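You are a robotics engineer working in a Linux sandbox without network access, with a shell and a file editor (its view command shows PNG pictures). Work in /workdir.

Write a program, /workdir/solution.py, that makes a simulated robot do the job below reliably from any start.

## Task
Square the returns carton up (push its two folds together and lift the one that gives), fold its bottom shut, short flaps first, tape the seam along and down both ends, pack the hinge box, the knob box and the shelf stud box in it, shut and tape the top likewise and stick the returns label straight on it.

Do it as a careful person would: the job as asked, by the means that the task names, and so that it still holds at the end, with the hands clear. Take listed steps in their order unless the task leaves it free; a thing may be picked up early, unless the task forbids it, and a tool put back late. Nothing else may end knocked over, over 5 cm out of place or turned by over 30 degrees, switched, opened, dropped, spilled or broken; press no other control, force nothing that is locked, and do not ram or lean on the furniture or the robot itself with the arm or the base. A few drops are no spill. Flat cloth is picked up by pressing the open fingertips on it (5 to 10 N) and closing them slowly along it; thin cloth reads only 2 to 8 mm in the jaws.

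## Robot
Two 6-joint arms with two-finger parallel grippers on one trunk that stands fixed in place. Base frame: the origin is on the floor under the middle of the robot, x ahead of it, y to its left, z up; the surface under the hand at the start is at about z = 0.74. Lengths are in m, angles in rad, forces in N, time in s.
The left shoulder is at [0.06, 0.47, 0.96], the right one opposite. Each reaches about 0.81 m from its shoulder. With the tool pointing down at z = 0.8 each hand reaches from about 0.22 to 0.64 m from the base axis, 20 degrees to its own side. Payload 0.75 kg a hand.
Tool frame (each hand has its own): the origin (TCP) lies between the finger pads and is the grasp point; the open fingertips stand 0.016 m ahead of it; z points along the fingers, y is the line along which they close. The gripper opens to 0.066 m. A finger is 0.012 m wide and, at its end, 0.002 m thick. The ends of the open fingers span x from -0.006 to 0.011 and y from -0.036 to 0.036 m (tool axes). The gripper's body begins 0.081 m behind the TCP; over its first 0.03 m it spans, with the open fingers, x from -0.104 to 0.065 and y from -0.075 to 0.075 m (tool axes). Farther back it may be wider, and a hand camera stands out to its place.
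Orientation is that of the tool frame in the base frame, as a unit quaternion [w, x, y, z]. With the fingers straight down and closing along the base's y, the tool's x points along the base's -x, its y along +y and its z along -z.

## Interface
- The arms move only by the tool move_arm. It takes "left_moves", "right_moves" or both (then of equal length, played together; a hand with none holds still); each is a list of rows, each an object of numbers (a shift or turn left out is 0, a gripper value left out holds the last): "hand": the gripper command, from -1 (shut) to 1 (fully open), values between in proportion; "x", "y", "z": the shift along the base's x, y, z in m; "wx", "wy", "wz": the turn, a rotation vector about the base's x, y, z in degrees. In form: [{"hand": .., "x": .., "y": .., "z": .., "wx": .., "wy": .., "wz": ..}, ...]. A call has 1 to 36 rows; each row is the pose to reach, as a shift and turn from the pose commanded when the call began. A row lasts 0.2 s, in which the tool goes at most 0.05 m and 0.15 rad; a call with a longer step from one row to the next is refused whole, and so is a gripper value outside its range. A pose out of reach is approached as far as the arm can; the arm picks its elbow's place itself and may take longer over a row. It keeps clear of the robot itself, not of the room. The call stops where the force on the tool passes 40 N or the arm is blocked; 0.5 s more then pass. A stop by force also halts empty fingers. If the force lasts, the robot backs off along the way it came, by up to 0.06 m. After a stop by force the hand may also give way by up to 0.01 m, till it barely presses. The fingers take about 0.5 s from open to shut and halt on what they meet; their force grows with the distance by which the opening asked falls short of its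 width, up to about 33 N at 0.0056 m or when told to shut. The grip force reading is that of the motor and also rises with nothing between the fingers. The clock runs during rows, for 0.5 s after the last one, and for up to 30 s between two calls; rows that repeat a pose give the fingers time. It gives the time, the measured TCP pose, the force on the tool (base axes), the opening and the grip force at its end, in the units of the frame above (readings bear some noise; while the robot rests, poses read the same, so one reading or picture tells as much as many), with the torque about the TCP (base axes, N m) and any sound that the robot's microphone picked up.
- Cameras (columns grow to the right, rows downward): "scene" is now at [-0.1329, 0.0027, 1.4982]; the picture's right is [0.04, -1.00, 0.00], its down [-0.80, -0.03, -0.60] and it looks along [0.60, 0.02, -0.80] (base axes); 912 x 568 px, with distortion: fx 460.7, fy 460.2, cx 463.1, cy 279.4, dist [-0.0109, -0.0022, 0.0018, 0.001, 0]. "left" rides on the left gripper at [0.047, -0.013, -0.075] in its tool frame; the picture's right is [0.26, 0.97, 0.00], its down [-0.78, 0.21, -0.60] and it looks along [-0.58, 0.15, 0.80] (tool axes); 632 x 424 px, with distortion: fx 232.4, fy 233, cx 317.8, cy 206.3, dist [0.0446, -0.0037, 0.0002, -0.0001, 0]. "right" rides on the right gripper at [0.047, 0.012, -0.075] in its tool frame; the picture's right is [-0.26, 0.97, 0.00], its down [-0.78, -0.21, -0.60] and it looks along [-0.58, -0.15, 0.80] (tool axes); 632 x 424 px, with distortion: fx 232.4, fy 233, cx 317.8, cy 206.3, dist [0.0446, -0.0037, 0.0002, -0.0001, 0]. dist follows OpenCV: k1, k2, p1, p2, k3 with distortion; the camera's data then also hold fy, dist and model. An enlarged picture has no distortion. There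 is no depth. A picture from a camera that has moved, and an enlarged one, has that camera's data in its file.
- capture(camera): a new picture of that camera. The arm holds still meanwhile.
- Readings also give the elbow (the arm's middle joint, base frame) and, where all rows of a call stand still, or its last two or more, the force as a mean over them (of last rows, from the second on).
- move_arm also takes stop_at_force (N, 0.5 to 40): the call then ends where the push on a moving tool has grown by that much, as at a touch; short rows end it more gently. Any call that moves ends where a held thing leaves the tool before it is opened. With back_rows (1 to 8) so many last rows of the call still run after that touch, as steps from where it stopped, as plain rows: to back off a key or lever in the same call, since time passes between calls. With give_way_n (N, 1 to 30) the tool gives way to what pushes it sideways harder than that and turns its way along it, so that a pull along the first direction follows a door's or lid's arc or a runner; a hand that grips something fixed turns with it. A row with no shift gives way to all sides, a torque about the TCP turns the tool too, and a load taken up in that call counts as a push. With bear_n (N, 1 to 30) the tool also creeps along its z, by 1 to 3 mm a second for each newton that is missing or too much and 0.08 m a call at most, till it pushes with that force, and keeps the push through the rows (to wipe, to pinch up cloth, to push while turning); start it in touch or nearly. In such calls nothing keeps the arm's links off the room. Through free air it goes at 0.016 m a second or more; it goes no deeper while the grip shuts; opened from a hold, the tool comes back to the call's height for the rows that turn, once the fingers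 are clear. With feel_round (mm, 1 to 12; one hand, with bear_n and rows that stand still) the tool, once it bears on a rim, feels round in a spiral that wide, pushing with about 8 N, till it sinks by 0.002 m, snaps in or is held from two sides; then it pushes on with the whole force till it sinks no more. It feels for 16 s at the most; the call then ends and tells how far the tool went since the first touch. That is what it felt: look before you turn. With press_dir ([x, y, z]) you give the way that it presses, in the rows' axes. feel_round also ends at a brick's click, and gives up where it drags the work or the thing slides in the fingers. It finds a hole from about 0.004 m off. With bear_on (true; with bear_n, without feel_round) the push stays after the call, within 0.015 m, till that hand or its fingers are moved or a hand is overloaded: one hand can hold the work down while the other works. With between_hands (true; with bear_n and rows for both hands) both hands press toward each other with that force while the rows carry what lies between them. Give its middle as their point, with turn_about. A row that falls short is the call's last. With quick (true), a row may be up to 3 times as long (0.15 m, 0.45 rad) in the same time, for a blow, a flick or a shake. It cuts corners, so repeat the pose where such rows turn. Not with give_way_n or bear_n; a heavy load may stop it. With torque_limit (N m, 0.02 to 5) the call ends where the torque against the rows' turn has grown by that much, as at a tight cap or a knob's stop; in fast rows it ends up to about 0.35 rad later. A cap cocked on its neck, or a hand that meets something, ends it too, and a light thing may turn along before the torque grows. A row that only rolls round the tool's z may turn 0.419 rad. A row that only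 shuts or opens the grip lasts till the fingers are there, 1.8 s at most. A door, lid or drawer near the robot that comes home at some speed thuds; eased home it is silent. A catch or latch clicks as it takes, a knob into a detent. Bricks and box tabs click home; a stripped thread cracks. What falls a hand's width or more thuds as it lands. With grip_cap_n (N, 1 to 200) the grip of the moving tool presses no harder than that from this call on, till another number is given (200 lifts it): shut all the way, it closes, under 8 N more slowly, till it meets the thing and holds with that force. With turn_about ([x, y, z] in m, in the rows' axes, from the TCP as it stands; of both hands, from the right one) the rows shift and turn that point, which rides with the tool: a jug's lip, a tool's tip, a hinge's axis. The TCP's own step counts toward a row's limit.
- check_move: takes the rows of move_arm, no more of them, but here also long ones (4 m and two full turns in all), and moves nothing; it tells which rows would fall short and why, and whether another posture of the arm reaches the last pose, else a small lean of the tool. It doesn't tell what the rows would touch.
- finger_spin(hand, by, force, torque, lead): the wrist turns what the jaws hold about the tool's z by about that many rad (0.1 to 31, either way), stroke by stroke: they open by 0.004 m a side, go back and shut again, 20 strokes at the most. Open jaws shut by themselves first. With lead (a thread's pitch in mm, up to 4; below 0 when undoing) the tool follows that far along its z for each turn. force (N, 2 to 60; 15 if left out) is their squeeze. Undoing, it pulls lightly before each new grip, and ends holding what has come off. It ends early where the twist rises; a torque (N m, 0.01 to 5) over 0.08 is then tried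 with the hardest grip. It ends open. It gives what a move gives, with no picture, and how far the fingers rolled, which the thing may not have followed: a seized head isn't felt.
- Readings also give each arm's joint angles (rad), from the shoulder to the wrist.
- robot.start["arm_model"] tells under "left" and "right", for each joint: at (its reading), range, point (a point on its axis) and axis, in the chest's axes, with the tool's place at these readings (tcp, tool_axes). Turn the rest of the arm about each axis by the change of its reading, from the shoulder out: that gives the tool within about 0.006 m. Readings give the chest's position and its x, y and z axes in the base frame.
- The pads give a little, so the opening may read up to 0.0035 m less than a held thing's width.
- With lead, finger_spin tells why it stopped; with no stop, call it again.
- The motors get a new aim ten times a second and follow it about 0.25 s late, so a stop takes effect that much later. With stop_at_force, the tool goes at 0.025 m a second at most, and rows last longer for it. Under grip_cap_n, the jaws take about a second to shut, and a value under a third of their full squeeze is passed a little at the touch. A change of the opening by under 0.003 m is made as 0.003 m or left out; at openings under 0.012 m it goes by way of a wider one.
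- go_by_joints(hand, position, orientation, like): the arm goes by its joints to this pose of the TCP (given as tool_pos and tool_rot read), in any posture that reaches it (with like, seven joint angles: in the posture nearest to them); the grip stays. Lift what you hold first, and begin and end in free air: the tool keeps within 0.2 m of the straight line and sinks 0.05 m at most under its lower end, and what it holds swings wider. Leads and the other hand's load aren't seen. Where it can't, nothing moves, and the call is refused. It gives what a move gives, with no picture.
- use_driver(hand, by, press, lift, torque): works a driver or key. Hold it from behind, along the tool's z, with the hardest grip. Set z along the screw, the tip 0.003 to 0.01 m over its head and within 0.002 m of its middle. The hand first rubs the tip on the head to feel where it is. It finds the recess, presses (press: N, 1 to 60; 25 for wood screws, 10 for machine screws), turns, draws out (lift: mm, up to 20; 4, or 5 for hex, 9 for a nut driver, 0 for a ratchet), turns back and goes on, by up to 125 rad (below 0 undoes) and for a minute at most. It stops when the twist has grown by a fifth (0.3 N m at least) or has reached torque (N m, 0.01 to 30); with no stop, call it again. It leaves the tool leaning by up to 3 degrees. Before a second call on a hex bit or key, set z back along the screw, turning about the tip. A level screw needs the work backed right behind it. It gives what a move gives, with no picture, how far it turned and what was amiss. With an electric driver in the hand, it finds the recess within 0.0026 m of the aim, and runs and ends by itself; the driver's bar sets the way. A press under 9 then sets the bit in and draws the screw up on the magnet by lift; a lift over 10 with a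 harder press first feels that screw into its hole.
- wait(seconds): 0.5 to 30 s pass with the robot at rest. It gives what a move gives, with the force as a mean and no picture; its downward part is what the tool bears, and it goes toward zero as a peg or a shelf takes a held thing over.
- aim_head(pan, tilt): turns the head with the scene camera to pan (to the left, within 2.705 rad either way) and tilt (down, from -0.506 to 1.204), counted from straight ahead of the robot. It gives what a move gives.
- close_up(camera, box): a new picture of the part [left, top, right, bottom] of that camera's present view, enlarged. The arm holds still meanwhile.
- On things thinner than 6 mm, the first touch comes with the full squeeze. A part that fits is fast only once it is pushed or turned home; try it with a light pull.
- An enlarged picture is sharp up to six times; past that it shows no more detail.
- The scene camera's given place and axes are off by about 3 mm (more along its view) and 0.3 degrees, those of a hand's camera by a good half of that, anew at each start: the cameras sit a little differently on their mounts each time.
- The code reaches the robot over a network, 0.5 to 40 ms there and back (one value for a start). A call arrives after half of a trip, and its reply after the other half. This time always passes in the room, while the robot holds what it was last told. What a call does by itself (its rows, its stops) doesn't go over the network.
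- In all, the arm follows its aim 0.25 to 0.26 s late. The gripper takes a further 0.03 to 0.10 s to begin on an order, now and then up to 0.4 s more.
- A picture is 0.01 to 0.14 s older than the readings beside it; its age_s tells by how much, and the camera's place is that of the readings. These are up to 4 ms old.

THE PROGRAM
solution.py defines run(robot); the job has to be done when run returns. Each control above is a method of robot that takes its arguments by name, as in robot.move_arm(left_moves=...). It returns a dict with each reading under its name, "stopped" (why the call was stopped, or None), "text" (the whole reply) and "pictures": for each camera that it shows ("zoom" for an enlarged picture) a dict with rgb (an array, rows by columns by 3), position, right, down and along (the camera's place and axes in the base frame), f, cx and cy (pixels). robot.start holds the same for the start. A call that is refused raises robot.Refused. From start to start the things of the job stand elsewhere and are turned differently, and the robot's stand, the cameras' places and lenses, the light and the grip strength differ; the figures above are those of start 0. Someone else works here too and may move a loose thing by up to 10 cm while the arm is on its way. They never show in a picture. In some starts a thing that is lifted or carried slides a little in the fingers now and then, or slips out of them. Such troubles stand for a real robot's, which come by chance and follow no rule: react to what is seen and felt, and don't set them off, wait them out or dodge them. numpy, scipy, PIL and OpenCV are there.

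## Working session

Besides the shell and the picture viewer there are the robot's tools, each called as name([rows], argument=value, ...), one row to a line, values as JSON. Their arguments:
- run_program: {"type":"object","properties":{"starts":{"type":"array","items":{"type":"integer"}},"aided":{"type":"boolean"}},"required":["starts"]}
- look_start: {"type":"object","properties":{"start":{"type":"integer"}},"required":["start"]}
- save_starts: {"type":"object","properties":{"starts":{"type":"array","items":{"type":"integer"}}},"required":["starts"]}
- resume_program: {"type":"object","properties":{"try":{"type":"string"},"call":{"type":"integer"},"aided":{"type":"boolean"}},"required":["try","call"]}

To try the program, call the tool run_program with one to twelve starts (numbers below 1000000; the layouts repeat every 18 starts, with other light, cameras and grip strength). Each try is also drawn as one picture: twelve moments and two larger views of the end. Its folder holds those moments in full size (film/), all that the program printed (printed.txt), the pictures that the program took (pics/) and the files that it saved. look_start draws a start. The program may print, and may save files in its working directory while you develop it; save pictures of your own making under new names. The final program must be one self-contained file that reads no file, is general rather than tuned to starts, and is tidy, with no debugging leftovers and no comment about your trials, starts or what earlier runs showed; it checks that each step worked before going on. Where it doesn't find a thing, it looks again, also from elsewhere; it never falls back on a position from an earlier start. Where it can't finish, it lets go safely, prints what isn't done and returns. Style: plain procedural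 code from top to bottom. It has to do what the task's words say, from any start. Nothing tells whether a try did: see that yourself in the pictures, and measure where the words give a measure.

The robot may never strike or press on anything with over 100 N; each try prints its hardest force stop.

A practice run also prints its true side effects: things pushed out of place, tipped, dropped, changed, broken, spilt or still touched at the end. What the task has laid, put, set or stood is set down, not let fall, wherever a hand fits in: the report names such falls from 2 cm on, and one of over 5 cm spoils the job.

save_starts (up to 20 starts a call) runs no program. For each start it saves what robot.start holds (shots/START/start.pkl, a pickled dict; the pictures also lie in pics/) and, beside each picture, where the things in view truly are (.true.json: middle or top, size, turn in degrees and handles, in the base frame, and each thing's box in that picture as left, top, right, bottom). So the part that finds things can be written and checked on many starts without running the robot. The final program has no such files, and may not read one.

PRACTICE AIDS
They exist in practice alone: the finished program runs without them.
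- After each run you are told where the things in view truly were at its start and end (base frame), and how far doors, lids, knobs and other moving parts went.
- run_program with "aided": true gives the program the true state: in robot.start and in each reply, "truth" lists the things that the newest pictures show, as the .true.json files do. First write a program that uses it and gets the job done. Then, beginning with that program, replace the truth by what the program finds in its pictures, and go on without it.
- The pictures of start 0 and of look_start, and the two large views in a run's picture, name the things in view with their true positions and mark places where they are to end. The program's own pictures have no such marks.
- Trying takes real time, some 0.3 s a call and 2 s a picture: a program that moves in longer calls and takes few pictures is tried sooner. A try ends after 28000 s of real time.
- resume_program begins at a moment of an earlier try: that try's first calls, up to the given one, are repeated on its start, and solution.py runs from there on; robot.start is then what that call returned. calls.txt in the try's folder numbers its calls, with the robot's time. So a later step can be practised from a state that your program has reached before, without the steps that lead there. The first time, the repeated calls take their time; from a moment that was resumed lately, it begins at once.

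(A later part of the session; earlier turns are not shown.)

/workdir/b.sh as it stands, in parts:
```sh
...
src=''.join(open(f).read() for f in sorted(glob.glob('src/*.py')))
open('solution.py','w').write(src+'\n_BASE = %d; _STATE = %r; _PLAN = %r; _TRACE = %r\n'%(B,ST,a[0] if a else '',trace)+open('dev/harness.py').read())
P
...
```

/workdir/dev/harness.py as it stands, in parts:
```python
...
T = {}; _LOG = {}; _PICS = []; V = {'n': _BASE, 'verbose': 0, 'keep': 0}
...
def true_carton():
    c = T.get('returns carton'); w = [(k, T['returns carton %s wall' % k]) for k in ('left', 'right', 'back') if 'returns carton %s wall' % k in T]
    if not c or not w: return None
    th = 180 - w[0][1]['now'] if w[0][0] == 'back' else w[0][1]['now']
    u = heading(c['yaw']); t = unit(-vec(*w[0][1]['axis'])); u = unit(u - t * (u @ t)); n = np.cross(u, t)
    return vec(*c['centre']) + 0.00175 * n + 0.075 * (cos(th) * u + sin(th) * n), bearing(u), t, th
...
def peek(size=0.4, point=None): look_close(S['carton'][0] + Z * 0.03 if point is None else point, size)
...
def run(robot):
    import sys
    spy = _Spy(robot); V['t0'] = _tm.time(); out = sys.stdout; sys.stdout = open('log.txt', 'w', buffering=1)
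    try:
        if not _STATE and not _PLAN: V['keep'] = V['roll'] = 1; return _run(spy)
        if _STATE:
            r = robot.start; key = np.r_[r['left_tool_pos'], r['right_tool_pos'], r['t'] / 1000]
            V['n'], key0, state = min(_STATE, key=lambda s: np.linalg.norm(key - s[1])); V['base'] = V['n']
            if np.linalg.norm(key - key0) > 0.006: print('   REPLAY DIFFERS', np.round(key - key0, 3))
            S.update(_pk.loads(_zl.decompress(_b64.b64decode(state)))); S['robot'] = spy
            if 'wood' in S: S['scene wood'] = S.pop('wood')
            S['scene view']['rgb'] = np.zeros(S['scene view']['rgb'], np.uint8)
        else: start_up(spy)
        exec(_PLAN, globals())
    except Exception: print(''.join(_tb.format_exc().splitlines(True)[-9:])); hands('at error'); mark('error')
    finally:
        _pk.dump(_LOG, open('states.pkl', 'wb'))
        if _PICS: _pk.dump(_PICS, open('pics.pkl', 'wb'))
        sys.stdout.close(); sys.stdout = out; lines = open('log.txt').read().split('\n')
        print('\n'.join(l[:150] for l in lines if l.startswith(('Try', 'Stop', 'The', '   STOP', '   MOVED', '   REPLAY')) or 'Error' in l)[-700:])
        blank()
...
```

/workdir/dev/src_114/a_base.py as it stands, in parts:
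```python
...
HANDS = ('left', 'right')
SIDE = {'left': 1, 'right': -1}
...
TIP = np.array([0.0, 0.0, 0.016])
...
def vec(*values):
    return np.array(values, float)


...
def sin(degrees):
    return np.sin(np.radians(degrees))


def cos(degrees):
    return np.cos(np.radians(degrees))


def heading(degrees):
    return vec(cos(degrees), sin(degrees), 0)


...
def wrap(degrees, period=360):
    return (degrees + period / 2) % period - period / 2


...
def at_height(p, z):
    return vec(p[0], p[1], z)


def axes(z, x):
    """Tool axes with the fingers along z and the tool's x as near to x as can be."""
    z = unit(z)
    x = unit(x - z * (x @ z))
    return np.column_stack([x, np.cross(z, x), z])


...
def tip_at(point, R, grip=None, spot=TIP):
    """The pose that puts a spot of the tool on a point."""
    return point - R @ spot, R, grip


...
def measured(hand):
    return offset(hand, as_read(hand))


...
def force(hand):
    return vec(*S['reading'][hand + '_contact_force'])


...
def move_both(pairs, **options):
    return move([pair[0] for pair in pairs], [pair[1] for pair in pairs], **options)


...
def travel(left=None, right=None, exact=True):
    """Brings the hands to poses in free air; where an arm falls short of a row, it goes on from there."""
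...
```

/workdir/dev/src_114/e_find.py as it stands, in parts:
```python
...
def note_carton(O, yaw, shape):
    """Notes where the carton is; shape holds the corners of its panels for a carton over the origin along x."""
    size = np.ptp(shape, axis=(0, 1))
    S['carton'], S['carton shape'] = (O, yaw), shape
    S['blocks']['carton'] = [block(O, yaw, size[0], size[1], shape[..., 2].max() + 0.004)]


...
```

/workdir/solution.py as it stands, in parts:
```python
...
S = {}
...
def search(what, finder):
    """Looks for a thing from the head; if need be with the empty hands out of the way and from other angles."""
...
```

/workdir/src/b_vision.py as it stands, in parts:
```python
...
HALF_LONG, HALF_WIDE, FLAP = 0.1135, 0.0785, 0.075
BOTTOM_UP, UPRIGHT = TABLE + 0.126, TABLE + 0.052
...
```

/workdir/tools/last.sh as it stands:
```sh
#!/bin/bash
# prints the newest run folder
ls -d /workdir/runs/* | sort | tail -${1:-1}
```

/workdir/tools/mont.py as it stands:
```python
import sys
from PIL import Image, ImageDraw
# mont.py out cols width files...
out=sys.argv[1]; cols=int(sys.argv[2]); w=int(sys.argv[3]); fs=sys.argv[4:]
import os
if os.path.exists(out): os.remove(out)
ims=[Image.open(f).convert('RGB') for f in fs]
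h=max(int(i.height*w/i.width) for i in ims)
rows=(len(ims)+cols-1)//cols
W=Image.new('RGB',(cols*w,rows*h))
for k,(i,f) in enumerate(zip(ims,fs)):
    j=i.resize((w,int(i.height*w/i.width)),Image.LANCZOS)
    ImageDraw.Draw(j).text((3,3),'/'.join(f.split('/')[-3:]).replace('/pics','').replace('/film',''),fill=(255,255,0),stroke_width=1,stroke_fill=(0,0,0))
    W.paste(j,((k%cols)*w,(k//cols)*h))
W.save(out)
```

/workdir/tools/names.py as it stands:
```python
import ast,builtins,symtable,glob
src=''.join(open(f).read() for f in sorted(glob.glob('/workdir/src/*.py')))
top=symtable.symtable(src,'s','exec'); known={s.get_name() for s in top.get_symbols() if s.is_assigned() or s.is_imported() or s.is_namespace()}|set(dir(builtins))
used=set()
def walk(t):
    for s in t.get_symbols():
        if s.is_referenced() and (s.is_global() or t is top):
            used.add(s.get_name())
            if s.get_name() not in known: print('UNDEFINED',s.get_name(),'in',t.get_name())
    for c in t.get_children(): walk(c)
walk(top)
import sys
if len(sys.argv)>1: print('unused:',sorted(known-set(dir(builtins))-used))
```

```bash
cd /workdir && ./b.sh -r 114_start0 577 '
V["verbose"]=2; V["keep"]=1
try:
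    turn_over()
except RuntimeError as e:
    print(e); print(V["last"]["text"][:900]); peek(0.5); look()
'
```

```text
built
```

resume_program(try="114_start0", call=577, aided=true)

```text
start 0: the program ran to its end; ended at 755 s after 25 calls; force stops 0; side effects: none; picture: runs/119_start0/film.png
truly, at the start (base frame, m): returns carton middle [0.375, -0.132, 0.742], turned -90.0 degrees; hinge box middle [0.338, 0.208, 0.759], turned -56.0 degrees; returns carton inside top [0.331, -0.133, 0.818], turned -90.0 degrees; knob box middle [0.325, 0.058, 0.759], turned 24.0 degrees; shelf stud box middle [0.531, 0.038, 0.754], turned 117.0 degrees; returns label middle [0.523, 0.204, 0.815], turned -117.0 degrees; returns carton left wall middle [0.375, -0.097, 0.748], turned to 2.0 degrees (shut 90.0, open 0.0); returns carton left bottom flap middle [0.29, -0.098, 0.748], turned to 0.0 degrees (shut 90.0, open 0.0); returns carton front bottom flap middle [0.287, -0.133, 0.742], turned to 0.0 degrees (shut 90.0, open 0.0); label feeder middle [0.546, 0.193, 0.777], turned -117.0 degrees; returns carton left top flap middle [0.46, -0.097, 0.748], turned to 0.0 degrees (shut 90.0, open 0.0); returns carton front top flap middle [0.464, -0.132, 0.742], turned to 0.0 degrees (shut 90.0, open 0.0); returns carton back wall middle [0.376, -0.282, 0.751], turned to 178.0 degrees (shut 90.0, open 0.0); returns carton back bottom flap middle [0.288, -0.283, 0.751], turned to 0.0 degrees (shut 90.0, open 0.0); returns carton back top flap middle [0.465, -0.282, 0.751], turned to 0.0 degrees (shut 90.0, open 0.0)
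truly, at the end (base frame, m): returns carton middle [0.365, -0.132, 0.792], turned -176.0 degrees; hinge box middle [0.338, 0.208, 0.759], turned -56.0 degrees; returns carton inside top [0.359, -0.056, 0.748], turned -176.0 degrees; knob box middle [0.416, 0.304, 0.759], turned -28.0 degrees; shelf stud box middle [0.597, 0.325, 0.754], turned 151.0 degrees; returns label middle [0.523, 0.204, 0.815], turned -117.0 degrees; returns carton back top flap middle [0.353, 0.021, 0.881], turned to -0.5 degrees (shut 90.0, open 0.0); returns carton front top flap middle [0.365, -0.133, 0.881], turned to -0.1 degrees (shut 90.0, open 0.0); returns carton back wall middle [0.353, 0.021, 0.792], turned to 90.3 degrees (shut 90.0, open 0.0); returns carton right top flap middle [0.247, -0.064, 0.877], turned to -0.9 degrees (shut 90.0, open 0.0); returns carton left top flap middle [0.471, -0.047, 0.877], turned to -1.1 degrees (shut 90.0, open 0.0); returns carton back bottom flap middle [0.356, -0.017, 0.742], turned to 90.3 degrees (shut 90.0, open 0.0); returns carton right wall middle [0.247, -0.064, 0.792], turned to 89.7 degrees (shut 90.0, open 0.0); returns carton front bottom flap middle [0.362, -0.094, 0.742], turned to 90.1 degrees (shut 90.0, open 0.0); returns carton left wall middle [0.47, -0.048, 0.792], turned to 89.7 degrees (shut 90.0, open 0.0); returns carton left bottom flap middle [0.432, -0.051, 0.746], turned to 90.0 degrees (shut 90.0, open 0.0)
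truly, parts that move: returns carton left wall turns from 90 (shut) to 0 (open) degrees: 2 at the start, 2 to 89.7 on the way, 89.7 at the end; returns carton left bottom flap turns from 90 (shut) to 0 (open) degrees: 0 at the start, 0 to 91.8 on the way, 90 at the end; returns carton front bottom flap turns from 90 (shut) to 0 (open) degrees: 0 at the start, 0 to 90.1 on the way, 90.1 at the end; returns carton left top flap turns from 90 (shut) to 0 (open) degrees: 0 at the start, -1.2 to 0 on the way, -1.1 at the end; returns carton front top flap turns from 90 (shut) to 0 (open) degrees: 0 at the start, -0.2 to 0 on the way, -0.1 at the end; returns carton back wall turns from 90 (shut) to 0 (open) degrees: 178 at the start, 90.3 to 178 on the way, 90.3 at the end; returns carton back bottom flap turns from 90 (shut) to 0 (open) degrees: 0 at the start, 0 to 90.3 on the way, 90.3 at the end; returns carton back top flap turns from 90 (shut) to 0 (open) degrees: 0 at the start, -0.8 to 0.2 on the way, -0.5 at the end
```

```bash
cd /workdir && cut -c1-200 runs/119_start0/log.txt; grep -n "STOP #584" runs/114_start0/log.txt | cut -c1-700
```

```text
   choose to_pack [ 0.35 -0.06] 10 15
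   carton #578 [ 0.368 -0.063] -1.6 [] m0.98 err [-1. -2.] -0.6  th89.7 bb=90 fb=90 lb=92 rb=91 
   choose to_turn [ 0.38 -0.07] 0 24
   choose to_lift [ 0.37 -0.06] 10 30
   C[1 2 0] 1 th89.7 bb=90 fb=90 lb=92 rb=91  #580 l[0.476 0.034 0.895] lag[-1 -4 15] F[ 4 -2  0] o66 r[ 0.26  -0.158  0.901] lag[0 0 3] F[1 0 2] o66
   C[1 2 0] 1 th89.7 bb=90 fb=90 lb=92 rb=91  #581 l[0.474 0.033 0.894] lag[ 1 -6 25] F[ 1 -2 -2] o66 r[ 0.26  -0.158  0.901] lag[0 0 3] F[1 0 1] o66
   C[1 2 0] 1 th89.7 bb=90 fb=90 lb=92 rb=91  #583 l[0.46  0.017 0.894] lag[ 0 -3 25] F[ 6 -4  0] o66 r[ 0.268 -0.148  0.896] lag[6 3 8] F[-2 -2  1] o66
   C[1 2 0] 1 th89.7 bb=90 fb=90 lb=92 rb=91  #584 l[0.459 0.016 0.894] lag[-1 -4 25] F[ 4 -4 -1] o66 r[ 0.271 -0.145  0.896] lag[6 3 8] F[-2 -2  0] o66
   C[1 2 0] 1 th89.7 bb=90 fb=90 lb=92 rb=91  #585 l[0.457 0.014 0.894] lag[-1 -4 25] F[ 6 -4 -1] o66 r[ 0.273 -0.143  0.896] lag[6 3 8] F[-2 -1  0] o66
   C[3 3 0] -1 th89.7 bb=90 fb=90 lb=92 rb=91  #586 l[0.455 0.013 0.894] lag[-2 -5 25] F[ 6 -3  0] o66 r[ 0.275 -0.141  0.896] lag[6 3 8] F[-3 -2  1] o66
   C[2 3 0] -2 th89.7 bb=90 fb=90 lb=92 rb=91  #587 l[0.454 0.011 0.894] lag[-3 -6 25] F[ 5 -3 -2] o66 r[ 0.278 -0.139  0.895] lag[6 3 8] F[-3 -2  0] o66
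   C[3 4 0] -3 th89.7 bb=90 fb=90 lb=92 rb=91  #588 l[0.455 0.012 0.894] lag[-6 -8 25] F[ 7 -2 -1] o66 r[ 0.278 -0.138  0.894] lag[ 7  4 10] F[-4 -4  1] o66
   C[4 5 0] -3 th89.7 bb=90 fb=90 lb=92 rb=91  #589 l[0.456 0.013 0.894] lag[ -9 -12  26] F[ 8 -1  0] o66 r[ 0.279 -0.137  0.893] lag[ 8  5 10] F[-4 -6  2] o66
   C[9 9 0] 7 th89.7 bb=90 fb=90 lb=92 rb=91  #590 l[0.444 0.033 0.894] lag[-11 -14  25] F[ 8  0 -2] o66 r[ 0.298 -0.148  0.893] lag[ 7  4 11] F[-5 -6  1] o66
   C[5 7 0] 8 th89.7 bb=90 fb=90 lb=92 rb=91  #591 l[0.457 0.057 0.896] lag[ 1 -3 23] F[ 5 -3  0] o66 r[ 0.277 -0.18   0.896] lag[ 2 -2  7] F[ 2  2 -1] o66
   stroke -> [ 0.37 -0.06] 10
   carton #592 [ 0.369 -0.059] 5.7 [] m0.98 err [-3. -2.] -0.3  th89.7 bb=90 fb=90 lb=92 rb=91 
MARK 592 arrange t=729 real=15 O[ 0.372 -0.057  0.866] y6.0 t[-0. -0. -1.] th89.7 bb=90 fb=90 lb=92 rb=91 
   C[3 2 0] 0 th89.7 bb=90 fb=90 lb=92 rb=91  #594 l[0.355 0.064 0.868] lag[ 2 -7 14] F[0 1 0] o0 r[ 0.383 -0.184  0.865] lag[ 4  4 10] F[-1 -1  0] o66
   C[3 2 0] 0 th89.7 bb=90 fb=90 lb=92 rb=91  #595 l[0.354 0.062 0.869] lag[ 3 -7 18] F[ 0  1 -2] o0 r[ 0.382 -0.182  0.865] lag[ 3  3 13] F[ 1 -1 -2] o66
   C[19  3  1] -2 th89.7 bb=90 fb=90 lb=92 rb=91  #597 l[0.375 0.036 0.867] lag[-13 -25  20] F[-5 17  1] o0 r[ 0.39  -0.155  0.868] lag[-10  19  10] F[ -2 -16   3] o66
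   C[-11   3 -72] -3 th89.7 bb=90 fb=90 lb=90 rb=90  #599 l[0.359 0.034 0.816] lag[-17 -23  17] F[-2 13  2] o0 r[ 0.373 -0.154  0.821] lag[-11  20   9] F[ -2 -13   2] o66
   C[-10   3 -71] -3 th89.7 bb=90 fb=90 lb=90 rb=90  #600 l[0.355 0.034 0.794] lag[-12 -24  19] F[-2 12  2] o0 r[ 0.371 -0.153  0.802] lag[-10  20   8] F[  0 -12   1] o66
   C[-10   4 -74] -2 th89.7 bb=90 fb=90 lb=90 rb=90  #601 l[0.333 0.077 0.955] lag[ 3 -2 18] F[ 0  0 -2] o0 r[ 0.365 -0.197  0.958] lag[ 2  2 15] F[-1  0 -2] o66
MARK 601 turn_over t=755 real=38 O[ 0.359 -0.055  0.792] y-176.0 t[-0. -0.  1.] th89.7 bb=90 fb=90 lb=90 rb=90 
238:   STOP #584 stopped in row 13 (right hand): the force on the tool passed its limit at 40 N (the readings are from after the stop); the commanded pose is now the measured one
```

```bash
cd /workdir && ./b.sh -r 114_start0 577 '
V["keep"]=1
r=S["robot"].start; print(r["text"][:1500]); S["reading"]=r
T.update({t["name"]:t for t in r["truth"]}); print(cs())
peek(0.6); look("right")
'
```

```text
built
```

resume_program(try="114_start0", call=584, aided=true)

```text
start 0: the program ran to its end; ended at 736 s after 3 calls; force stops 1, the hardest at 40 N; side effects: rt carton back is still touched; rt carton front top is still touched; picture: runs/120_start0/film.png
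truly, at the start (base frame, m): returns carton middle [0.375, -0.132, 0.742], turned -90.0 degrees; hinge box middle [0.338, 0.208, 0.759], turned -56.0 degrees; returns carton inside top [0.331, -0.133, 0.818], turned -90.0 degrees; knob box middle [0.325, 0.058, 0.759], turned 24.0 degrees; shelf stud box middle [0.531, 0.038, 0.754], turned 117.0 degrees; returns label middle [0.523, 0.204, 0.815], turned -117.0 degrees; returns carton left wall middle [0.375, -0.097, 0.748], turned to 2.0 degrees (shut 90.0, open 0.0); returns carton left bottom flap middle [0.29, -0.098, 0.748], turned to 0.0 degrees (shut 90.0, open 0.0); returns carton front bottom flap middle [0.287, -0.133, 0.742], turned to 0.0 degrees (shut 90.0, open 0.0); label feeder middle [0.546, 0.193, 0.777], turned -117.0 degrees; returns carton left top flap middle [0.46, -0.097, 0.748], turned to 0.0 degrees (shut 90.0, open 0.0); returns carton front top flap middle [0.464, -0.132, 0.742], turned to 0.0 degrees (shut 90.0, open 0.0); returns carton back wall middle [0.376, -0.282, 0.751], turned to 178.0 degrees (shut 90.0, open 0.0); returns carton back bottom flap middle [0.288, -0.283, 0.751], turned to 0.0 degrees (shut 90.0, open 0.0); returns carton back top flap middle [0.465, -0.282, 0.751], turned to 0.0 degrees (shut 90.0, open 0.0)
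truly, at the end (base frame, m): returns carton middle [0.336, -0.13, 0.793], turned 176.0 degrees; hinge box middle [0.338, 0.208, 0.759], turned -56.0 degrees; returns carton inside top [0.342, -0.054, 0.748], turned 176.0 degrees; knob box middle [0.416, 0.304, 0.759], turned -28.0 degrees; shelf stud box middle [0.597, 0.325, 0.754], turned 151.0 degrees; returns label middle [0.523, 0.204, 0.815], turned -117.0 degrees; returns carton front top flap middle [0.336, -0.13, 0.882], turned to -0.0 degrees (shut 90.0, open 0.0); returns carton back top flap middle [0.346, 0.024, 0.881], turned to -0.6 degrees (shut 90.0, open 0.0); returns carton back wall middle [0.346, 0.023, 0.792], turned to 90.4 degrees (shut 90.0, open 0.0); returns carton back bottom flap middle [0.343, -0.015, 0.742], turned to 90.3 degrees (shut 90.0, open 0.0); returns carton front bottom flap middle [0.339, -0.092, 0.742], turned to 90.1 degrees (shut 90.0, open 0.0); returns carton left top flap middle [0.453, -0.061, 0.878], turned to -1.0 degrees (shut 90.0, open 0.0); returns carton left wall middle [0.453, -0.061, 0.793], turned to 89.6 degrees (shut 90.0, open 0.0); returns carton left bottom flap middle [0.415, -0.059, 0.746], turned to 90.0 degrees (shut 90.0, open 0.0); returns carton right top flap middle [0.229, -0.046, 0.878], turned to -0.8 degrees (shut 90.0, open 0.0); returns carton right wall middle [0.23, -0.046, 0.793], turned to 89.6 degrees (shut 90.0, open 0.0)
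truly, parts that move: returns carton left wall turns from 90 (shut) to 0 (open) degrees: 2 at the start, 2 to 89.7 on the way, 89.6 at the end; returns carton left bottom flap turns from 90 (shut) to 0 (open) degrees: 0 at the start, 0 to 91.8 on the way, 90 at the end; returns carton front bottom flap turns from 90 (shut) to 0 (open) degrees: 0 at the start, 0 to 90.1 on the way, 90.1 at the end; returns carton left top flap turns from 90 (shut) to 0 (open) degrees: 0 at the start, -1.2 to 0 on the way, -1 at the end; returns carton front top flap turns from 90 (shut) to 0 (open) degrees: 0 at the start, -0.2 to 0 on the way, -0 at the end; returns carton back wall turns from 90 (shut) to 0 (open) degrees: 178 at the start, 90.3 to 178 on the way, 90.4 at the end; returns carton back bottom flap turns from 90 (shut) to 0 (open) degrees: 0 at the start, 0 to 90.3 on the way, 90.3 at the end; returns carton back top flap turns from 90 (shut) to 0 (open) degrees: 0 at the start, -0.8 to 0 on the way, -0.6 at the end
   REPLAY DIFFERS [ 0.094  0.009 -0.069 -0.132  0.007 -0.059  0.021]
```

```bash
cd /workdir && cut -c1-600 runs/120_start0/log.txt | head -30; ls runs/120_start0/film runs/120_start0/pics; python3 tools/mont.py m.png 2 640 runs/120_start0/pics/*zoom.png runs/120_start0/pics/*right.png 2>&1 | tail -1
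```

```text
   REPLAY DIFFERS [ 0.094  0.009 -0.069 -0.132  0.007 -0.059  0.021]
t: 735.5
left_tool_pos: [0.3578, 0.0413, 0.8372]
left_tool_rot: [0.385, 0.536, 0.686, -0.305]
left_contact_force: [1.3, 1.3, -2.8]
left_ft_torque: [-0.06, 0.0, 0.02]
left_opening: 0.0
left_grip_force: 26.0
left_joint angles: [0.794, 0.524, 0.0, 2.03, 2.204, 0.576, -2.585]
left_elbow: [0.2011, 0.326, 1.19]
right_tool_pos: [0.344, -0.1536, 0.8438]
right_tool_rot: [0.423, -0.549, 0.61, 0.384]
right_contact_force: [0.0, 0.6, -0.9]
right_ft_torque: [-0.07, 0.05, -0.08]
right_opening: 0.066
right_grip_force: 0.0
right_joint angles: [0.456, 0.494, 0.0, 2.304, 1.981, 1.052, -2.801]
right_elbow: [0.2351, -0.3839, 1.1961]
left joints allow a turn about the tool's z of: [0.349, -5.585]
right joints allow a turn about the tool's z of: [5.76, -0.175]
chest position: [0.0001, 0.0001, 0.9602]
chest axes: [[1.0, 0.0, 0.0], [0.0, 1.0, 0.0], [0.0, 0.0, 1.0]]
head pan, tilt: [-0.099, 0.899]
stops so far: 1, the hardest at 40 N
stopped in row 13 (right hand): the force on the tool passed its limit at 40 N (the readings are from after the stop); the commanded pose is now the measured one
O[ 0.341 -0.053  0.793] y176.0 t[-0. -0.  1.] th89.6 bb=90 fb=90 lb=90 rb=90 
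runs/120_start0/film:
00_714s.png
01_714s.png
02_714s.png
03_714s.png
04_714s.png
05_714s.png
06_736s.png
07_736s.png
08_736s.png
09_736s.png
10_736s.png
11_736s.png

runs/120_start0/pics:
634_zoom.json
634_zoom.png
635_right.json
635_right.png
636_zoom.json
636_zoom.png
```

```bash
cd /workdir && python3 tools/mont.py m.png 2 700 runs/120_start0/pics/634_zoom.png runs/120_start0/film/11_736s.png
```

```text
(no output)
```

View /workdir/m.png

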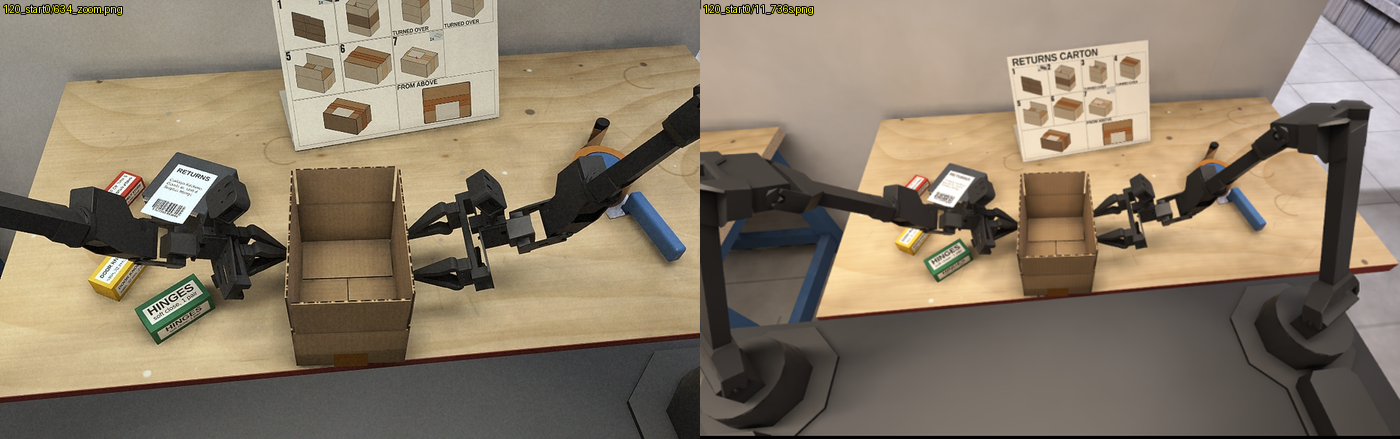

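```bash
cd /workdir && ./b.sh -r 114_start0 577 '
def rel(tag):
    c=true_carton(); tips=[measured(h)[0]+measured(h)[1]@TIP for h in HANDS]
    print(tag, "carton",c[0],"tips-c",np.round((tips[0]-c[0])*1000),np.round((tips[1]-c[0])*1000),"t",np.round(c[2],2),"F",np.round(force("left")),np.round(force("right")),"t=%.1f"%S["reading"]["t"])
O,yaw=S["carton"]; goal=O*FLAT+TOP
approach(*rolling_over(O, yaw, 180, 0.03, -15))
move_both([rolling_over(O, yaw, 180, -0.014, -15)], speed=0.04); rel("pinch")
way=flipping(O,goal,yaw,-0.014)
move_both(way[1:2],speed=0.08,spin=29); rel("lifted")
move_both(way[2:14],speed=0.08,spin=29); rel("rolled")
H=at_height(goal,0.937)
call("wait",seconds=3); rel("waited")
move_both([rolling_over(H-Z*0.05,yaw,0,-0.014,0)],speed=0.08); rel("down 5")
move_both([rolling_over(H,yaw,0,-0.014,0)],speed=0.08); rel("up 5")
for p in (6,12,18,25):
    move_both([rolling_over(H,yaw,0,-0.014,p)],speed=0.08,spin=15); rel("pitch %d"%p)
call("wait",seconds=2); rel("waited")
move_both([rolling_over(H-Z*0.05,yaw,0,-0.014,25)],speed=0.08); rel("down 5")
'
```

```text
built
```

resume_program(try="114_start0", call=577, aided=true)

```text
start 0: the program ran to its end; ended at 748 s after 17 calls; force stops 0; side effects: rt carton back top is still touched; rt carton front top is still touched; picture: runs/121_start0/film.png
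truly, at the start (base frame, m): returns carton middle [0.375, -0.132, 0.742], turned -90.0 degrees; hinge box middle [0.338, 0.208, 0.759], turned -56.0 degrees; returns carton inside top [0.331, -0.133, 0.818], turned -90.0 degrees; knob box middle [0.325, 0.058, 0.759], turned 24.0 degrees; shelf stud box middle [0.531, 0.038, 0.754], turned 117.0 degrees; returns label middle [0.523, 0.204, 0.815], turned -117.0 degrees; returns carton left wall middle [0.375, -0.097, 0.748], turned to 2.0 degrees (shut 90.0, open 0.0); returns carton left bottom flap middle [0.29, -0.098, 0.748], turned to 0.0 degrees (shut 90.0, open 0.0); returns carton front bottom flap middle [0.287, -0.133, 0.742], turned to 0.0 degrees (shut 90.0, open 0.0); label feeder middle [0.546, 0.193, 0.777], turned -117.0 degrees; returns carton left top flap middle [0.46, -0.097, 0.748], turned to 0.0 degrees (shut 90.0, open 0.0); returns carton front top flap middle [0.464, -0.132, 0.742], turned to 0.0 degrees (shut 90.0, open 0.0); returns carton back wall middle [0.376, -0.282, 0.751], turned to 178.0 degrees (shut 90.0, open 0.0); returns carton back bottom flap middle [0.288, -0.283, 0.751], turned to 0.0 degrees (shut 90.0, open 0.0); returns carton back top flap middle [0.465, -0.282, 0.751], turned to 0.0 degrees (shut 90.0, open 0.0)
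truly, at the end (base frame, m): returns carton middle [0.37, -0.153, 0.792], turned 179.0 degrees; hinge box middle [0.338, 0.208, 0.759], turned -56.0 degrees; knob box middle [0.416, 0.304, 0.759], turned -28.0 degrees; returns label middle [0.523, 0.204, 0.815], turned -117.0 degrees; returns carton back top flap middle [0.373, -0.002, 0.881], turned to 2.8 degrees (shut 90.0, open 0.0); returns carton front top flap middle [0.37, -0.148, 0.881], turned to 7.7 degrees (shut 90.0, open 0.0); returns carton back wall middle [0.373, 0.0, 0.792], turned to 90.1 degrees (shut 90.0, open 0.0); returns carton right top flap middle [0.259, -0.075, 0.877], turned to -1.0 degrees (shut 90.0, open 0.0); returns carton left top flap middle [0.484, -0.079, 0.877], turned to -1.1 degrees (shut 90.0, open 0.0); returns carton back bottom flap middle [0.372, -0.038, 0.742], turned to 90.3 degrees (shut 90.0, open 0.0); returns carton left wall middle [0.483, -0.078, 0.792], turned to 89.9 degrees (shut 90.0, open 0.0); returns carton right wall middle [0.26, -0.075, 0.792], turned to 89.9 degrees (shut 90.0, open 0.0); returns carton front bottom flap middle [0.371, -0.115, 0.742], turned to 90.1 degrees (shut 90.0, open 0.0); returns carton left bottom flap middle [0.445, -0.078, 0.746], turned to 90.0 degrees (shut 90.0, open 0.0); label feeder middle [0.546, 0.193, 0.777], turned -117.0 degrees; leaflet middle [0.803, -0.18, 0.873], turned -82.0 degrees
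truly, parts that move: returns carton left wall turns from 90 (shut) to 0 (open) degrees: 2 at the start, 2 to 89.9 on the way, 89.9 at the end; returns carton left bottom flap turns from 90 (shut) to 0 (open) degrees: 0 at the start, 0 to 91.8 on the way, 90 at the end; returns carton front bottom flap turns from 90 (shut) to 0 (open) degrees: 0 at the start, 0 to 90.1 on the way, 90.1 at the end; returns carton left top flap turns from 90 (shut) to 0 (open) degrees: 0 at the start, -1.2 to 0 on the way, -1.1 at the end; returns carton front top flap turns from 90 (shut) to 0 (open) degrees: 0 at the start, -0.2 to 7.7 on the way, 7.7 at the end; returns carton back wall turns from 90 (shut) to 0 (open) degrees: 178 at the start, 90.1 to 178 on the way, 90.1 at the end; returns carton back bottom flap turns from 90 (shut) to 0 (open) degrees: 0 at the start, 0 to 90.3 on the way, 90.3 at the end; returns carton back top flap turns from 90 (shut) to 0 (open) degrees: 0 at the start, -0.8 to 3.5 on the way, 2.8 at the end
```

```bash
cd /workdir && cut -c1-200 $(tools/last.sh)/log.txt
```

```text
pinch carton [ 0.386 -0.059  0.866] tips-c [ 1. 77. -3.] [ -9. -84.  -0.] t [-0. -0. -1.] F [-1. 15.  1.] [ -4. -15.   4.] t=724.6
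lifted carton [ 0.388 -0.056  0.921] tips-c [ 2. 77. -6.] [ -8. -81.  11.] t [-0.01 -0.15 -0.99] F [ 0. 12. -4.] [  1. -11.  -2.] t=726.2
rolled carton [ 0.382 -0.055  0.926] tips-c [12. 76. -7.] [ -1. -83.   8.] t [0.02 0.11 0.99] F [ 0. 11. -4.] [ 3. -9. -2.] t=733.9
waited carton [ 0.382 -0.055  0.926] tips-c [12. 76. -7.] [ -1. -83.   8.] t [0.02 0.11 0.99] F [ 0.  9. -3.] [ 2. -8. -2.] t=737.4
down 5 carton [ 0.379 -0.057  0.889] tips-c [21. 75.  1.] [ -1. -83.   1.] t [0.01 0.01 1.  ] F [ 2. 10.  3.] [ -3. -12.   2.] t=738.8
up 5 carton [ 0.382 -0.056  0.926] tips-c [ 11.  76. -10.] [ -1. -83.  11.] t [0.01 0.14 0.99] F [ 2. 12. -3.] [  2. -12.  -1.] t=740.2
pitch 6 carton [ 0.383 -0.056  0.925] tips-c [ 9. 76. -9.] [ -1. -82.  12.] t [0.01 0.15 0.99] F [ 1. 10. -4.] [ 3. -9. -1.] t=741.2
pitch 12 carton [ 0.379 -0.059  0.919] tips-c [13. 78. -3.] [ -1. -80.  14.] t [0.02 0.19 0.98] F [ 0.  9. -4.] [-0. -9. -2.] t=742.1
pitch 18 carton [ 0.378 -0.082  0.812] tips-c [ 11.  98. 107.] [ -2. -55. 122.] t [-0.01  0.23  0.97] F [ 2.  2. -3.] [-0. -2. -2.] t=743.0
pitch 25 carton [ 0.371 -0.071  0.792] tips-c [  2.  73. 135.] [ -5. -55. 142.] t [-0. -0.  1.] F [ 0.  1. -2.] [-1. -0. -2.] t=744.2
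waited carton [ 0.371 -0.071  0.792] tips-c [  2.  73. 135.] [ -5. -55. 142.] t [-0. -0.  1.] F [-0.  1. -1.] [ 0. -1. -2.] t=746.7
down 5 carton [ 0.371 -0.076  0.792] tips-c [  4.  75. 103.] [ -2. -39. 128.] t [-0. -0.  1.] F [1. 0. 2.] [-3.  0. 22.] t=748.0
```

```bash
cd /workdir && ./b.sh -r 114_start0 577 '
def side(hand,O,yaw,gap,down,xup,g):
    n=heading(yaw+90)*-SIDE[hand]; z=n*cos(down)-Z*sin(down); R=axes(z,Z if xup else -Z)
    spot=vec(0.002 if down==0 else (0.008 if xup else -0.005),0,0.016)
    return tip_at(O-n*(HALF_WIDE+gap),R,g,spot)
def rel(tag):
    c=true_carton(); tips=[measured(h)[0]+measured(h)[1]@TIP for h in HANDS]
    print(tag,"z%.3f"%c[0][2],np.round((tips[0]-c[0])*1000),np.round((tips[1]-c[0])*1000),"t",np.round(c[2][:2],2),"F",np.round(force("left")[1]),np.round(force("right")[1]),"lag",np.round(lag("left")*1000),np.round(lag("right")*1000))
    return c[0][2]
def test(L,R):
    c=true_carton(); O,yaw=at_height(c[0],BOTTOM_UP),wrap(c[1],180); note_carton(O,yaw,S["carton shape"])
    pair=lambda O,gap:[side("left",O,yaw,gap,*L),side("right",O,yaw,gap,*R)]
    print("TEST",L,R,O,round(yaw),[round(ease(h,[p],obstacles("carton")+[block(X,0,4,4,TABLE)])[0],3) for h,p in zip(HANDS,pair(O,0))])
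    travel(*pair(O,0.03)); move_both([pair(O,-0.016)],speed=0.04)
    move_both([pair(O+Z*0.04,-0.016)],speed=0.05); z0=rel(" lifted")
    for gap in np.arange(-0.014,0.006,0.002):
        move_both([pair(O+Z*0.04,gap)],speed=0.05)
        c=true_carton()
        if c[0][2]<z0-0.008 or c[0][2]<0.872: rel(" slipped at %.3f"%gap); break
        last=(gap,force("left")[1],force("right")[1],lag("right")[1]-lag("left")[1])
    print("  last held",np.round(last,3))
    move_both([pair(O+Z*0.04,0.03)])
test((28,False,-1),(15,True,1))
test((28,False,-1),(25,True,1))
test((28,False,-1),(0,False,1))
test((28,False,-1),(18,False,1))
test((28,True,-1),(25,True,1))
test((0,False,-1),(25,True,1))
'
```

```text
built
```

resume_program(try="114_start0", call=577, aided=true)

```text
start 0: the program ran to its end; ended at 714 s after 1 calls; force stops 0; side effects: none; picture: runs/122_start0/film.png
truly, at the start (base frame, m): returns carton middle [0.375, -0.132, 0.742], turned -90.0 degrees; hinge box middle [0.338, 0.208, 0.759], turned -56.0 degrees; returns carton inside top [0.331, -0.133, 0.818], turned -90.0 degrees; knob box middle [0.325, 0.058, 0.759], turned 24.0 degrees; shelf stud box middle [0.531, 0.038, 0.754], turned 117.0 degrees; returns label middle [0.523, 0.204, 0.815], turned -117.0 degrees; returns carton left wall middle [0.375, -0.097, 0.748], turned to 2.0 degrees (shut 90.0, open 0.0); returns carton left bottom flap middle [0.29, -0.098, 0.748], turned to 0.0 degrees (shut 90.0, open 0.0); returns carton front bottom flap middle [0.287, -0.133, 0.742], turned to 0.0 degrees (shut 90.0, open 0.0); label feeder middle [0.546, 0.193, 0.777], turned -117.0 degrees; returns carton left top flap middle [0.46, -0.097, 0.748], turned to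 0.0 degrees (shut 90.0, open 0.0); returns carton front top flap middle [0.464, -0.132, 0.742], turned to 0.0 degrees (shut 90.0, open 0.0); returns carton back wall middle [0.376, -0.282, 0.751], turned to 178.0 degrees (shut 90.0, open 0.0); returns carton back bottom flap middle [0.288, -0.283, 0.751], turned to 0.0 degrees (shut 90.0, open 0.0); returns carton back top flap middle [0.465, -0.282, 0.751], turned to 0.0 degrees (shut 90.0, open 0.0)
truly, at the end (base frame, m): returns carton middle [0.367, -0.138, 0.866], turned -1.0 degrees; hinge box middle [0.338, 0.208, 0.759], turned -56.0 degrees; returns carton inside top [0.369, -0.061, 0.911], turned -1.0 degrees; knob box middle [0.416, 0.304, 0.759], turned -28.0 degrees; shelf stud box middle [0.597, 0.325, 0.754], turned 151.0 degrees; returns label middle [0.523, 0.204, 0.815], turned -117.0 degrees; returns carton right bottom flap middle [0.443, -0.063, 0.913], turned to 91.0 degrees (shut 90.0, open 0.0); returns carton left wall middle [0.258, -0.058, 0.866], turned to 89.7 degrees (shut 90.0, open 0.0); returns carton left bottom flap middle [0.296, -0.059, 0.912], turned to 91.8 degrees (shut 90.0, open 0.0); returns carton right wall middle [0.481, -0.063, 0.866], turned to 89.7 degrees (shut 90.0, open 0.0); returns carton back wall middle [0.372, 0.016, 0.866], turned to 90.3 degrees (shut 90.0, open 0.0); returns carton back bottom flap middle [0.371, -0.022, 0.917], turned to 90.3 degrees (shut 90.0, open 0.0); returns carton front bottom flap middle [0.368, -0.1, 0.917], turned to 90.1 degrees (shut 90.0, open 0.0); returns carton left top flap middle [0.257, -0.058, 0.782], turned to -1.2 degrees (shut 90.0, open 0.0); returns carton right top flap middle [0.482, -0.064, 0.782], turned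 to -1.0 degrees (shut 90.0, open 0.0); returns carton back top flap middle [0.372, 0.016, 0.778], turned to -0.8 degrees (shut 90.0, open 0.0)
truly, parts that move: returns carton left wall turns from 90 (shut) to 0 (open) degrees: 2 at the start, 2 to 89.7 on the way, 89.7 at the end; returns carton left bottom flap turns from 90 (shut) to 0 (open) degrees: 0 at the start, 0 to 91.8 on the way, 91.8 at the end; returns carton front bottom flap turns from 90 (shut) to 0 (open) degrees: 0 at the start, 0 to 90.1 on the way, 90.1 at the end; returns carton left top flap turns from 90 (shut) to 0 (open) degrees: 0 at the start, -1.2 to 0 on the way, -1.2 at the end; returns carton front top flap turns from 90 (shut) to 0 (open) degrees: 0 at the start, 0 to 0 on the way, 0 at the end; returns carton back wall turns from 90 (shut) to 0 (open) degrees: 178 at the start, 90.3 to 178 on the way, 90.3 at the end; returns carton back bottom flap turns from 90 (shut) to 0 (open) degrees: 0 at the start, 0 to 90.3 on the way, 90.3 at the end; returns carton back top flap turns from 90 (shut) to 0 (open) degrees: 0 at the start, -0.8 to 0 on the way, -0.8 at the end
TypeError: 'NoneType' object is not subscriptable
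```

```bash
cd /workdir && cut -c1-200 $(tools/last.sh)/log.txt
```

```text
Traceback (most recent call last):
  File "solution.py", line 2363, in run
    exec(_PLAN, globals())
    ~~~~^^^^^^^^^^^^^^^^^^
  File "<string>", line 23, in <module>
  File "<string>", line 11, in test
TypeError: 'NoneType' object is not subscriptable

   at error #577 l[0.26  0.035 0.904] lag[-1 -3 13] F[ 3 -3 -1] o66 r[ 0.471 -0.164  0.901] lag[ 6 -1 11] F[-4 -1  0] o66
MARK 577 error t=714 real=0  
```

```bash
cd /workdir && python3 - <<'P'
s=open('dev/harness.py').read()
s=s.replace("            if 'wood' in S: S['scene wood'] = S.pop('wood')\n","            T.update({t['name']: t for t in r.get('truth', [])})\n")
open('dev/harness.py','w').write(s)
import re
t=open('solution.py').read()
plan=eval(re.search(r"_PLAN = ('.*?'); _TRACE",t,re.S).group(1))
open('dev/fr1.py','w').write(plan.replace('test((28,False,-1),(15,True,1))','peek()\ntest((28,False,-1),(15,True,1))'))
P
./b.sh -r 114_start0 577 "$(cat dev/fr1.py)"
```

```text
built
```

resume_program(try="114_start0", call=577, aided=true)

```text
start 0: the program ran to its end; ended at 741 s after 24 calls; force stops 0; side effects: rt carton is still touched; rt carton back is still touched; picture: runs/123_start0/film.png
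truly, at the start (base frame, m): returns carton middle [0.375, -0.132, 0.742], turned -90.0 degrees; hinge box middle [0.338, 0.208, 0.759], turned -56.0 degrees; returns carton inside top [0.331, -0.133, 0.818], turned -90.0 degrees; knob box middle [0.325, 0.058, 0.759], turned 24.0 degrees; shelf stud box middle [0.531, 0.038, 0.754], turned 117.0 degrees; returns label middle [0.523, 0.204, 0.815], turned -117.0 degrees; returns carton left wall middle [0.375, -0.097, 0.748], turned to 2.0 degrees (shut 90.0, open 0.0); returns carton left bottom flap middle [0.29, -0.098, 0.748], turned to 0.0 degrees (shut 90.0, open 0.0); returns carton front bottom flap middle [0.287, -0.133, 0.742], turned to 0.0 degrees (shut 90.0, open 0.0); label feeder middle [0.546, 0.193, 0.777], turned -117.0 degrees; returns carton left top flap middle [0.46, -0.097, 0.748], turned to 0.0 degrees (shut 90.0, open 0.0); returns carton front top flap middle [0.464, -0.132, 0.742], turned to 0.0 degrees (shut 90.0, open 0.0); returns carton back wall middle [0.376, -0.282, 0.751], turned to 178.0 degrees (shut 90.0, open 0.0); returns carton back bottom flap middle [0.288, -0.283, 0.751], turned to 0.0 degrees (shut 90.0, open 0.0); returns carton back top flap middle [0.465, -0.282, 0.751], turned to 0.0 degrees (shut 90.0, open 0.0)
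truly, at the end (base frame, m): returns carton middle [0.368, -0.152, 0.868], turned -3.0 degrees; hinge box middle [0.338, 0.208, 0.759], turned -56.0 degrees; returns carton inside top [0.372, -0.075, 0.912], turned -3.0 degrees; knob box middle [0.416, 0.304, 0.759], turned -28.0 degrees; shelf stud box middle [0.597, 0.325, 0.754], turned 151.0 degrees; returns label middle [0.523, 0.204, 0.815], turned -117.0 degrees; returns carton back wall middle [0.376, 0.002, 0.866], turned to 90.3 degrees (shut 90.0, open 0.0); returns carton back bottom flap middle [0.374, -0.036, 0.917], turned to 90.3 degrees (shut 90.0, open 0.0); returns carton front bottom flap middle [0.37, -0.113, 0.918], turned to 90.1 degrees (shut 90.0, open 0.0); returns carton back top flap middle [0.376, 0.001, 0.778], turned to -0.0 degrees (shut 90.0, open 0.0); returns carton front top flap middle [0.368, -0.153, 0.779], turned to -0.2 degrees (shut 90.0, open 0.0); returns carton left bottom flap middle [0.298, -0.072, 0.913], turned to 91.7 degrees (shut 90.0, open 0.0); returns carton left wall middle [0.26, -0.07, 0.867], turned to 89.7 degrees (shut 90.0, open 0.0); returns carton left top flap middle [0.259, -0.071, 0.782], turned to -1.2 degrees (shut 90.0, open 0.0); label feeder middle [0.546, 0.193, 0.777], turned -117.0 degrees; blue tape gun middle [0.498, -0.54, 0.769], turned 10.0 degrees
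truly, parts that move: returns carton left wall turns from 90 (shut) to 0 (open) degrees: 2 at the start, 2 to 89.7 on the way, 89.7 at the end; returns carton left bottom flap turns from 90 (shut) to 0 (open) degrees: 0 at the start, 0 to 91.8 on the way, 91.7 at the end; returns carton front bottom flap turns from 90 (shut) to 0 (open) degrees: 0 at the start, 0 to 90.1 on the way, 90.1 at the end; returns carton left top flap turns from 90 (shut) to 0 (open) degrees: 0 at the start, -1.2 to 0 on the way, -1.2 at the end; returns carton front top flap turns from 90 (shut) to 0 (open) degrees: 0 at the start, -0.2 to 0 on the way, -0.2 at the end; returns carton back wall turns from 90 (shut) to 0 (open) degrees: 178 at the start, 90.3 to 178 on the way, 90.3 at the end; returns carton back bottom flap turns from 90 (shut) to 0 (open) degrees: 0 at the start, 0 to 90.3 on the way, 90.3 at the end; returns carton back top flap turns from 90 (shut) to 0 (open) degrees: 0 at the start, -0.8 to 0 on the way, -0 at the end
UnboundLocalError: cannot access local variable 'last' where it is not associated with a value
```

```bash
cd /workdir && cut -c1-200 $(tools/last.sh)/log.txt
```

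```text
TEST (28, False, -1) (15, True, 1) [ 0.369 -0.061  0.866] -1 [np.float64(0.04), np.float64(0.04)]
 lifted z0.885 [ 5. 78. -3.] [ -5. -82.   9.] t [-0.01 -0.2 ] F 10.0 -10.0 lag [-13. -23.  34.] [-9. 15. 15.]
  last held [ 0.004 -2.8    1.2    0.002]
TEST (28, False, -1) (25, True, 1) [ 0.373 -0.078  0.866] 0 [np.float64(0.04), np.float64(0.04)]
 lifted z0.867 [16. 77. 16.] [ 13. -86.  16.] t [-0.   -0.01] F 11.0 -11.0 lag [-13. -21.  31.] [-6. 17. 19.]
 slipped at -0.014 z0.867 [16. 76. 18.] [ 12. -87.  16.] t [-0.   -0.01] F 8.0 -9.0 lag [-13. -18.  29.] [-5. 15. 19.]
Traceback (most recent call last):
  File "solution.py", line 2363, in run
    exec(_PLAN, globals())
    ~~~~^^^^^^^^^^^^^^^^^^
  File "<string>", line 25, in <module>
  File "<string>", line 21, in test
UnboundLocalError: cannot access local variable 'last' where it is not associated with a value

   at error #600 l[0.388 0.015 0.894] lag[-13 -18  29] F[ 2  8 -1] o0 r[ 0.384 -0.176  0.891] lag[-5 15 19] F[ 0 -9 -2] o66
MARK 600 error t=741 real=24 O[ 0.372 -0.075  0.867] y-3.0 t[-0. -0. -1.] th89.7 bb=90 fb=90 lb=92 rb=91 
```

```bash
cd /workdir && cat > dev/fr1.py <<'P'
def side(hand,O,yaw,gap,down,xup,g):
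    n=heading(yaw+90)*-SIDE[hand]; z=n*cos(down)-Z*sin(down); R=axes(z,Z if xup else -Z)
    spot=vec(0.002 if down==0 else (0.008 if xup else -0.005),0,0.016)
    return tip_at(O-n*(HALF_WIDE+gap),R,g,spot)
def rel():
    c=true_carton(); tips=[measured(h)[0]+measured(h)[1]@TIP for h in HANDS]; up=-c[2]
    return "z%.0f tilt%.2f L%.0f R%.0f F%.0f,%.0f |"%((c[0][2]-0.866)*1000,up[1],(tips[0]-c[0])@up*1000,(tips[1]-c[0])@up*1000,force("left")[1],force("right")[1])
def test(L,R,lap=0.016):
    c=true_carton(); O,yaw=at_height(c[0],BOTTOM_UP),wrap(c[1],180); note_carton(O,yaw,S["carton shape"])
    pair=lambda O,gap:[side("left",O,yaw,gap,*L),side("right",O,yaw,gap,*R)]
    s="%s %s %.3f: "%(L,R,lap)
    try: travel(*pair(O,0.03))
    except RuntimeError as e: print(s,e); return
    move_both([pair(O,-lap)],speed=0.04); s+=rel()
    move_both([pair(O+Z*0.03,-lap)],speed=0.05); s+=rel()
    move_both([pair(O+Z*0.055,-lap)],speed=0.05); s+=rel()
    move_both([pair(O,-lap),pair(O,0.03)],speed=0.05); print(s)
peek()
D=(28,0,-1)
test(D,(15,1,1)); test(D,(25,1,1)); test(D,(25,1,1),0.026); test(D,(0,0,1)); test(D,(12,0,1)); test(D,(18,0,1),0.026)
test((0,0,-1),(25,0,1)); test((12,0,-1),(25,0,1)); test((28,1,-1),(25,0,1)); test((0,0,1),(25,0,1)); test(D,(35,1,1)); test(D,(25,1,-1))
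P
./b.sh -r 114_start0 577 "$(cat dev/fr1.py)"
```

```text
built
```

resume_program(try="114_start0", call=577, aided=true)

```text
start 0: the program ran to its end; ended at 855 s after 85 calls; force stops 0; side effects: none; picture: runs/124_start0/film.png
truly, at the start (base frame, m): returns carton middle [0.375, -0.132, 0.742], turned -90.0 degrees; hinge box middle [0.338, 0.208, 0.759], turned -56.0 degrees; returns carton inside top [0.331, -0.133, 0.818], turned -90.0 degrees; knob box middle [0.325, 0.058, 0.759], turned 24.0 degrees; shelf stud box middle [0.531, 0.038, 0.754], turned 117.0 degrees; returns label middle [0.523, 0.204, 0.815], turned -117.0 degrees; returns carton left wall middle [0.375, -0.097, 0.748], turned to 2.0 degrees (shut 90.0, open 0.0); returns carton left bottom flap middle [0.29, -0.098, 0.748], turned to 0.0 degrees (shut 90.0, open 0.0); returns carton front bottom flap middle [0.287, -0.133, 0.742], turned to 0.0 degrees (shut 90.0, open 0.0); label feeder middle [0.546, 0.193, 0.777], turned -117.0 degrees; returns carton left top flap middle [0.46, -0.097, 0.748], turned to 0.0 degrees (shut 90.0, open 0.0); returns carton front top flap middle [0.464, -0.132, 0.742], turned to 0.0 degrees (shut 90.0, open 0.0); returns carton back wall middle [0.376, -0.282, 0.751], turned to 178.0 degrees (shut 90.0, open 0.0); returns carton back bottom flap middle [0.288, -0.283, 0.751], turned to 0.0 degrees (shut 90.0, open 0.0); returns carton back top flap middle [0.465, -0.282, 0.751], turned to 0.0 degrees (shut 90.0, open 0.0)
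truly, at the end (base frame, m): returns carton middle [0.395, -0.064, 0.866], turned -7.0 degrees; hinge box middle [0.338, 0.208, 0.759], turned -56.0 degrees; returns carton inside top [0.404, 0.012, 0.911], turned -7.0 degrees; knob box middle [0.416, 0.304, 0.759], turned -28.0 degrees; shelf stud box middle [0.597, 0.325, 0.754], turned 151.0 degrees; returns label middle [0.523, 0.204, 0.815], turned -117.0 degrees; returns carton back wall middle [0.414, 0.088, 0.866], turned to 90.3 degrees (shut 90.0, open 0.0); returns carton back top flap middle [0.414, 0.088, 0.778], turned to 0.2 degrees (shut 90.0, open 0.0); returns carton front top flap middle [0.395, -0.064, 0.778], turned to -0.1 degrees (shut 90.0, open 0.0); returns carton back bottom flap middle [0.41, 0.05, 0.917], turned to 90.2 degrees (shut 90.0, open 0.0); returns carton front bottom flap middle [0.4, -0.026, 0.917], turned to 90.0 degrees (shut 90.0, open 0.0); returns carton left bottom flap middle [0.332, 0.021, 0.912], turned to 91.6 degrees (shut 90.0, open 0.0); label feeder middle [0.546, 0.193, 0.777], turned -117.0 degrees; returns carton right wall middle [0.516, -0.002, 0.866], turned to 89.7 degrees (shut 90.0, open 0.0); returns carton left wall middle [0.294, 0.026, 0.866], turned to 89.7 degrees (shut 90.0, open 0.0); returns carton right top flap middle [0.516, -0.002, 0.782], turned to -1.0 degrees (shut 90.0, open 0.0)
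truly, parts that move: returns carton left wall turns from 90 (shut) to 0 (open) degrees: 2 at the start, 2 to 89.7 on the way, 89.7 at the end; returns carton left bottom flap turns from 90 (shut) to 0 (open) degrees: 0 at the start, 0 to 91.8 on the way, 91.6 at the end; returns carton front bottom flap turns from 90 (shut) to 0 (open) degrees: 0 at the start, 0 to 90.1 on the way, 90 at the end; returns carton left top flap turns from 90 (shut) to 0 (open) degrees: 0 at the start, -1.2 to 0 on the way, -1.2 at the end; returns carton front top flap turns from 90 (shut) to 0 (open) degrees: 0 at the start, -0.3 to 0 on the way, -0.1 at the end; returns carton back wall turns from 90 (shut) to 0 (open) degrees: 178 at the start, 90.3 to 178 on the way, 90.3 at the end; returns carton back bottom flap turns from 90 (shut) to 0 (open) degrees: 0 at the start, 0 to 90.3 on the way, 90.2 at the end; returns carton back top flap turns from 90 (shut) to 0 (open) degrees: 0 at the start, -0.8 to 0.4 on the way, 0.2 at the end
```

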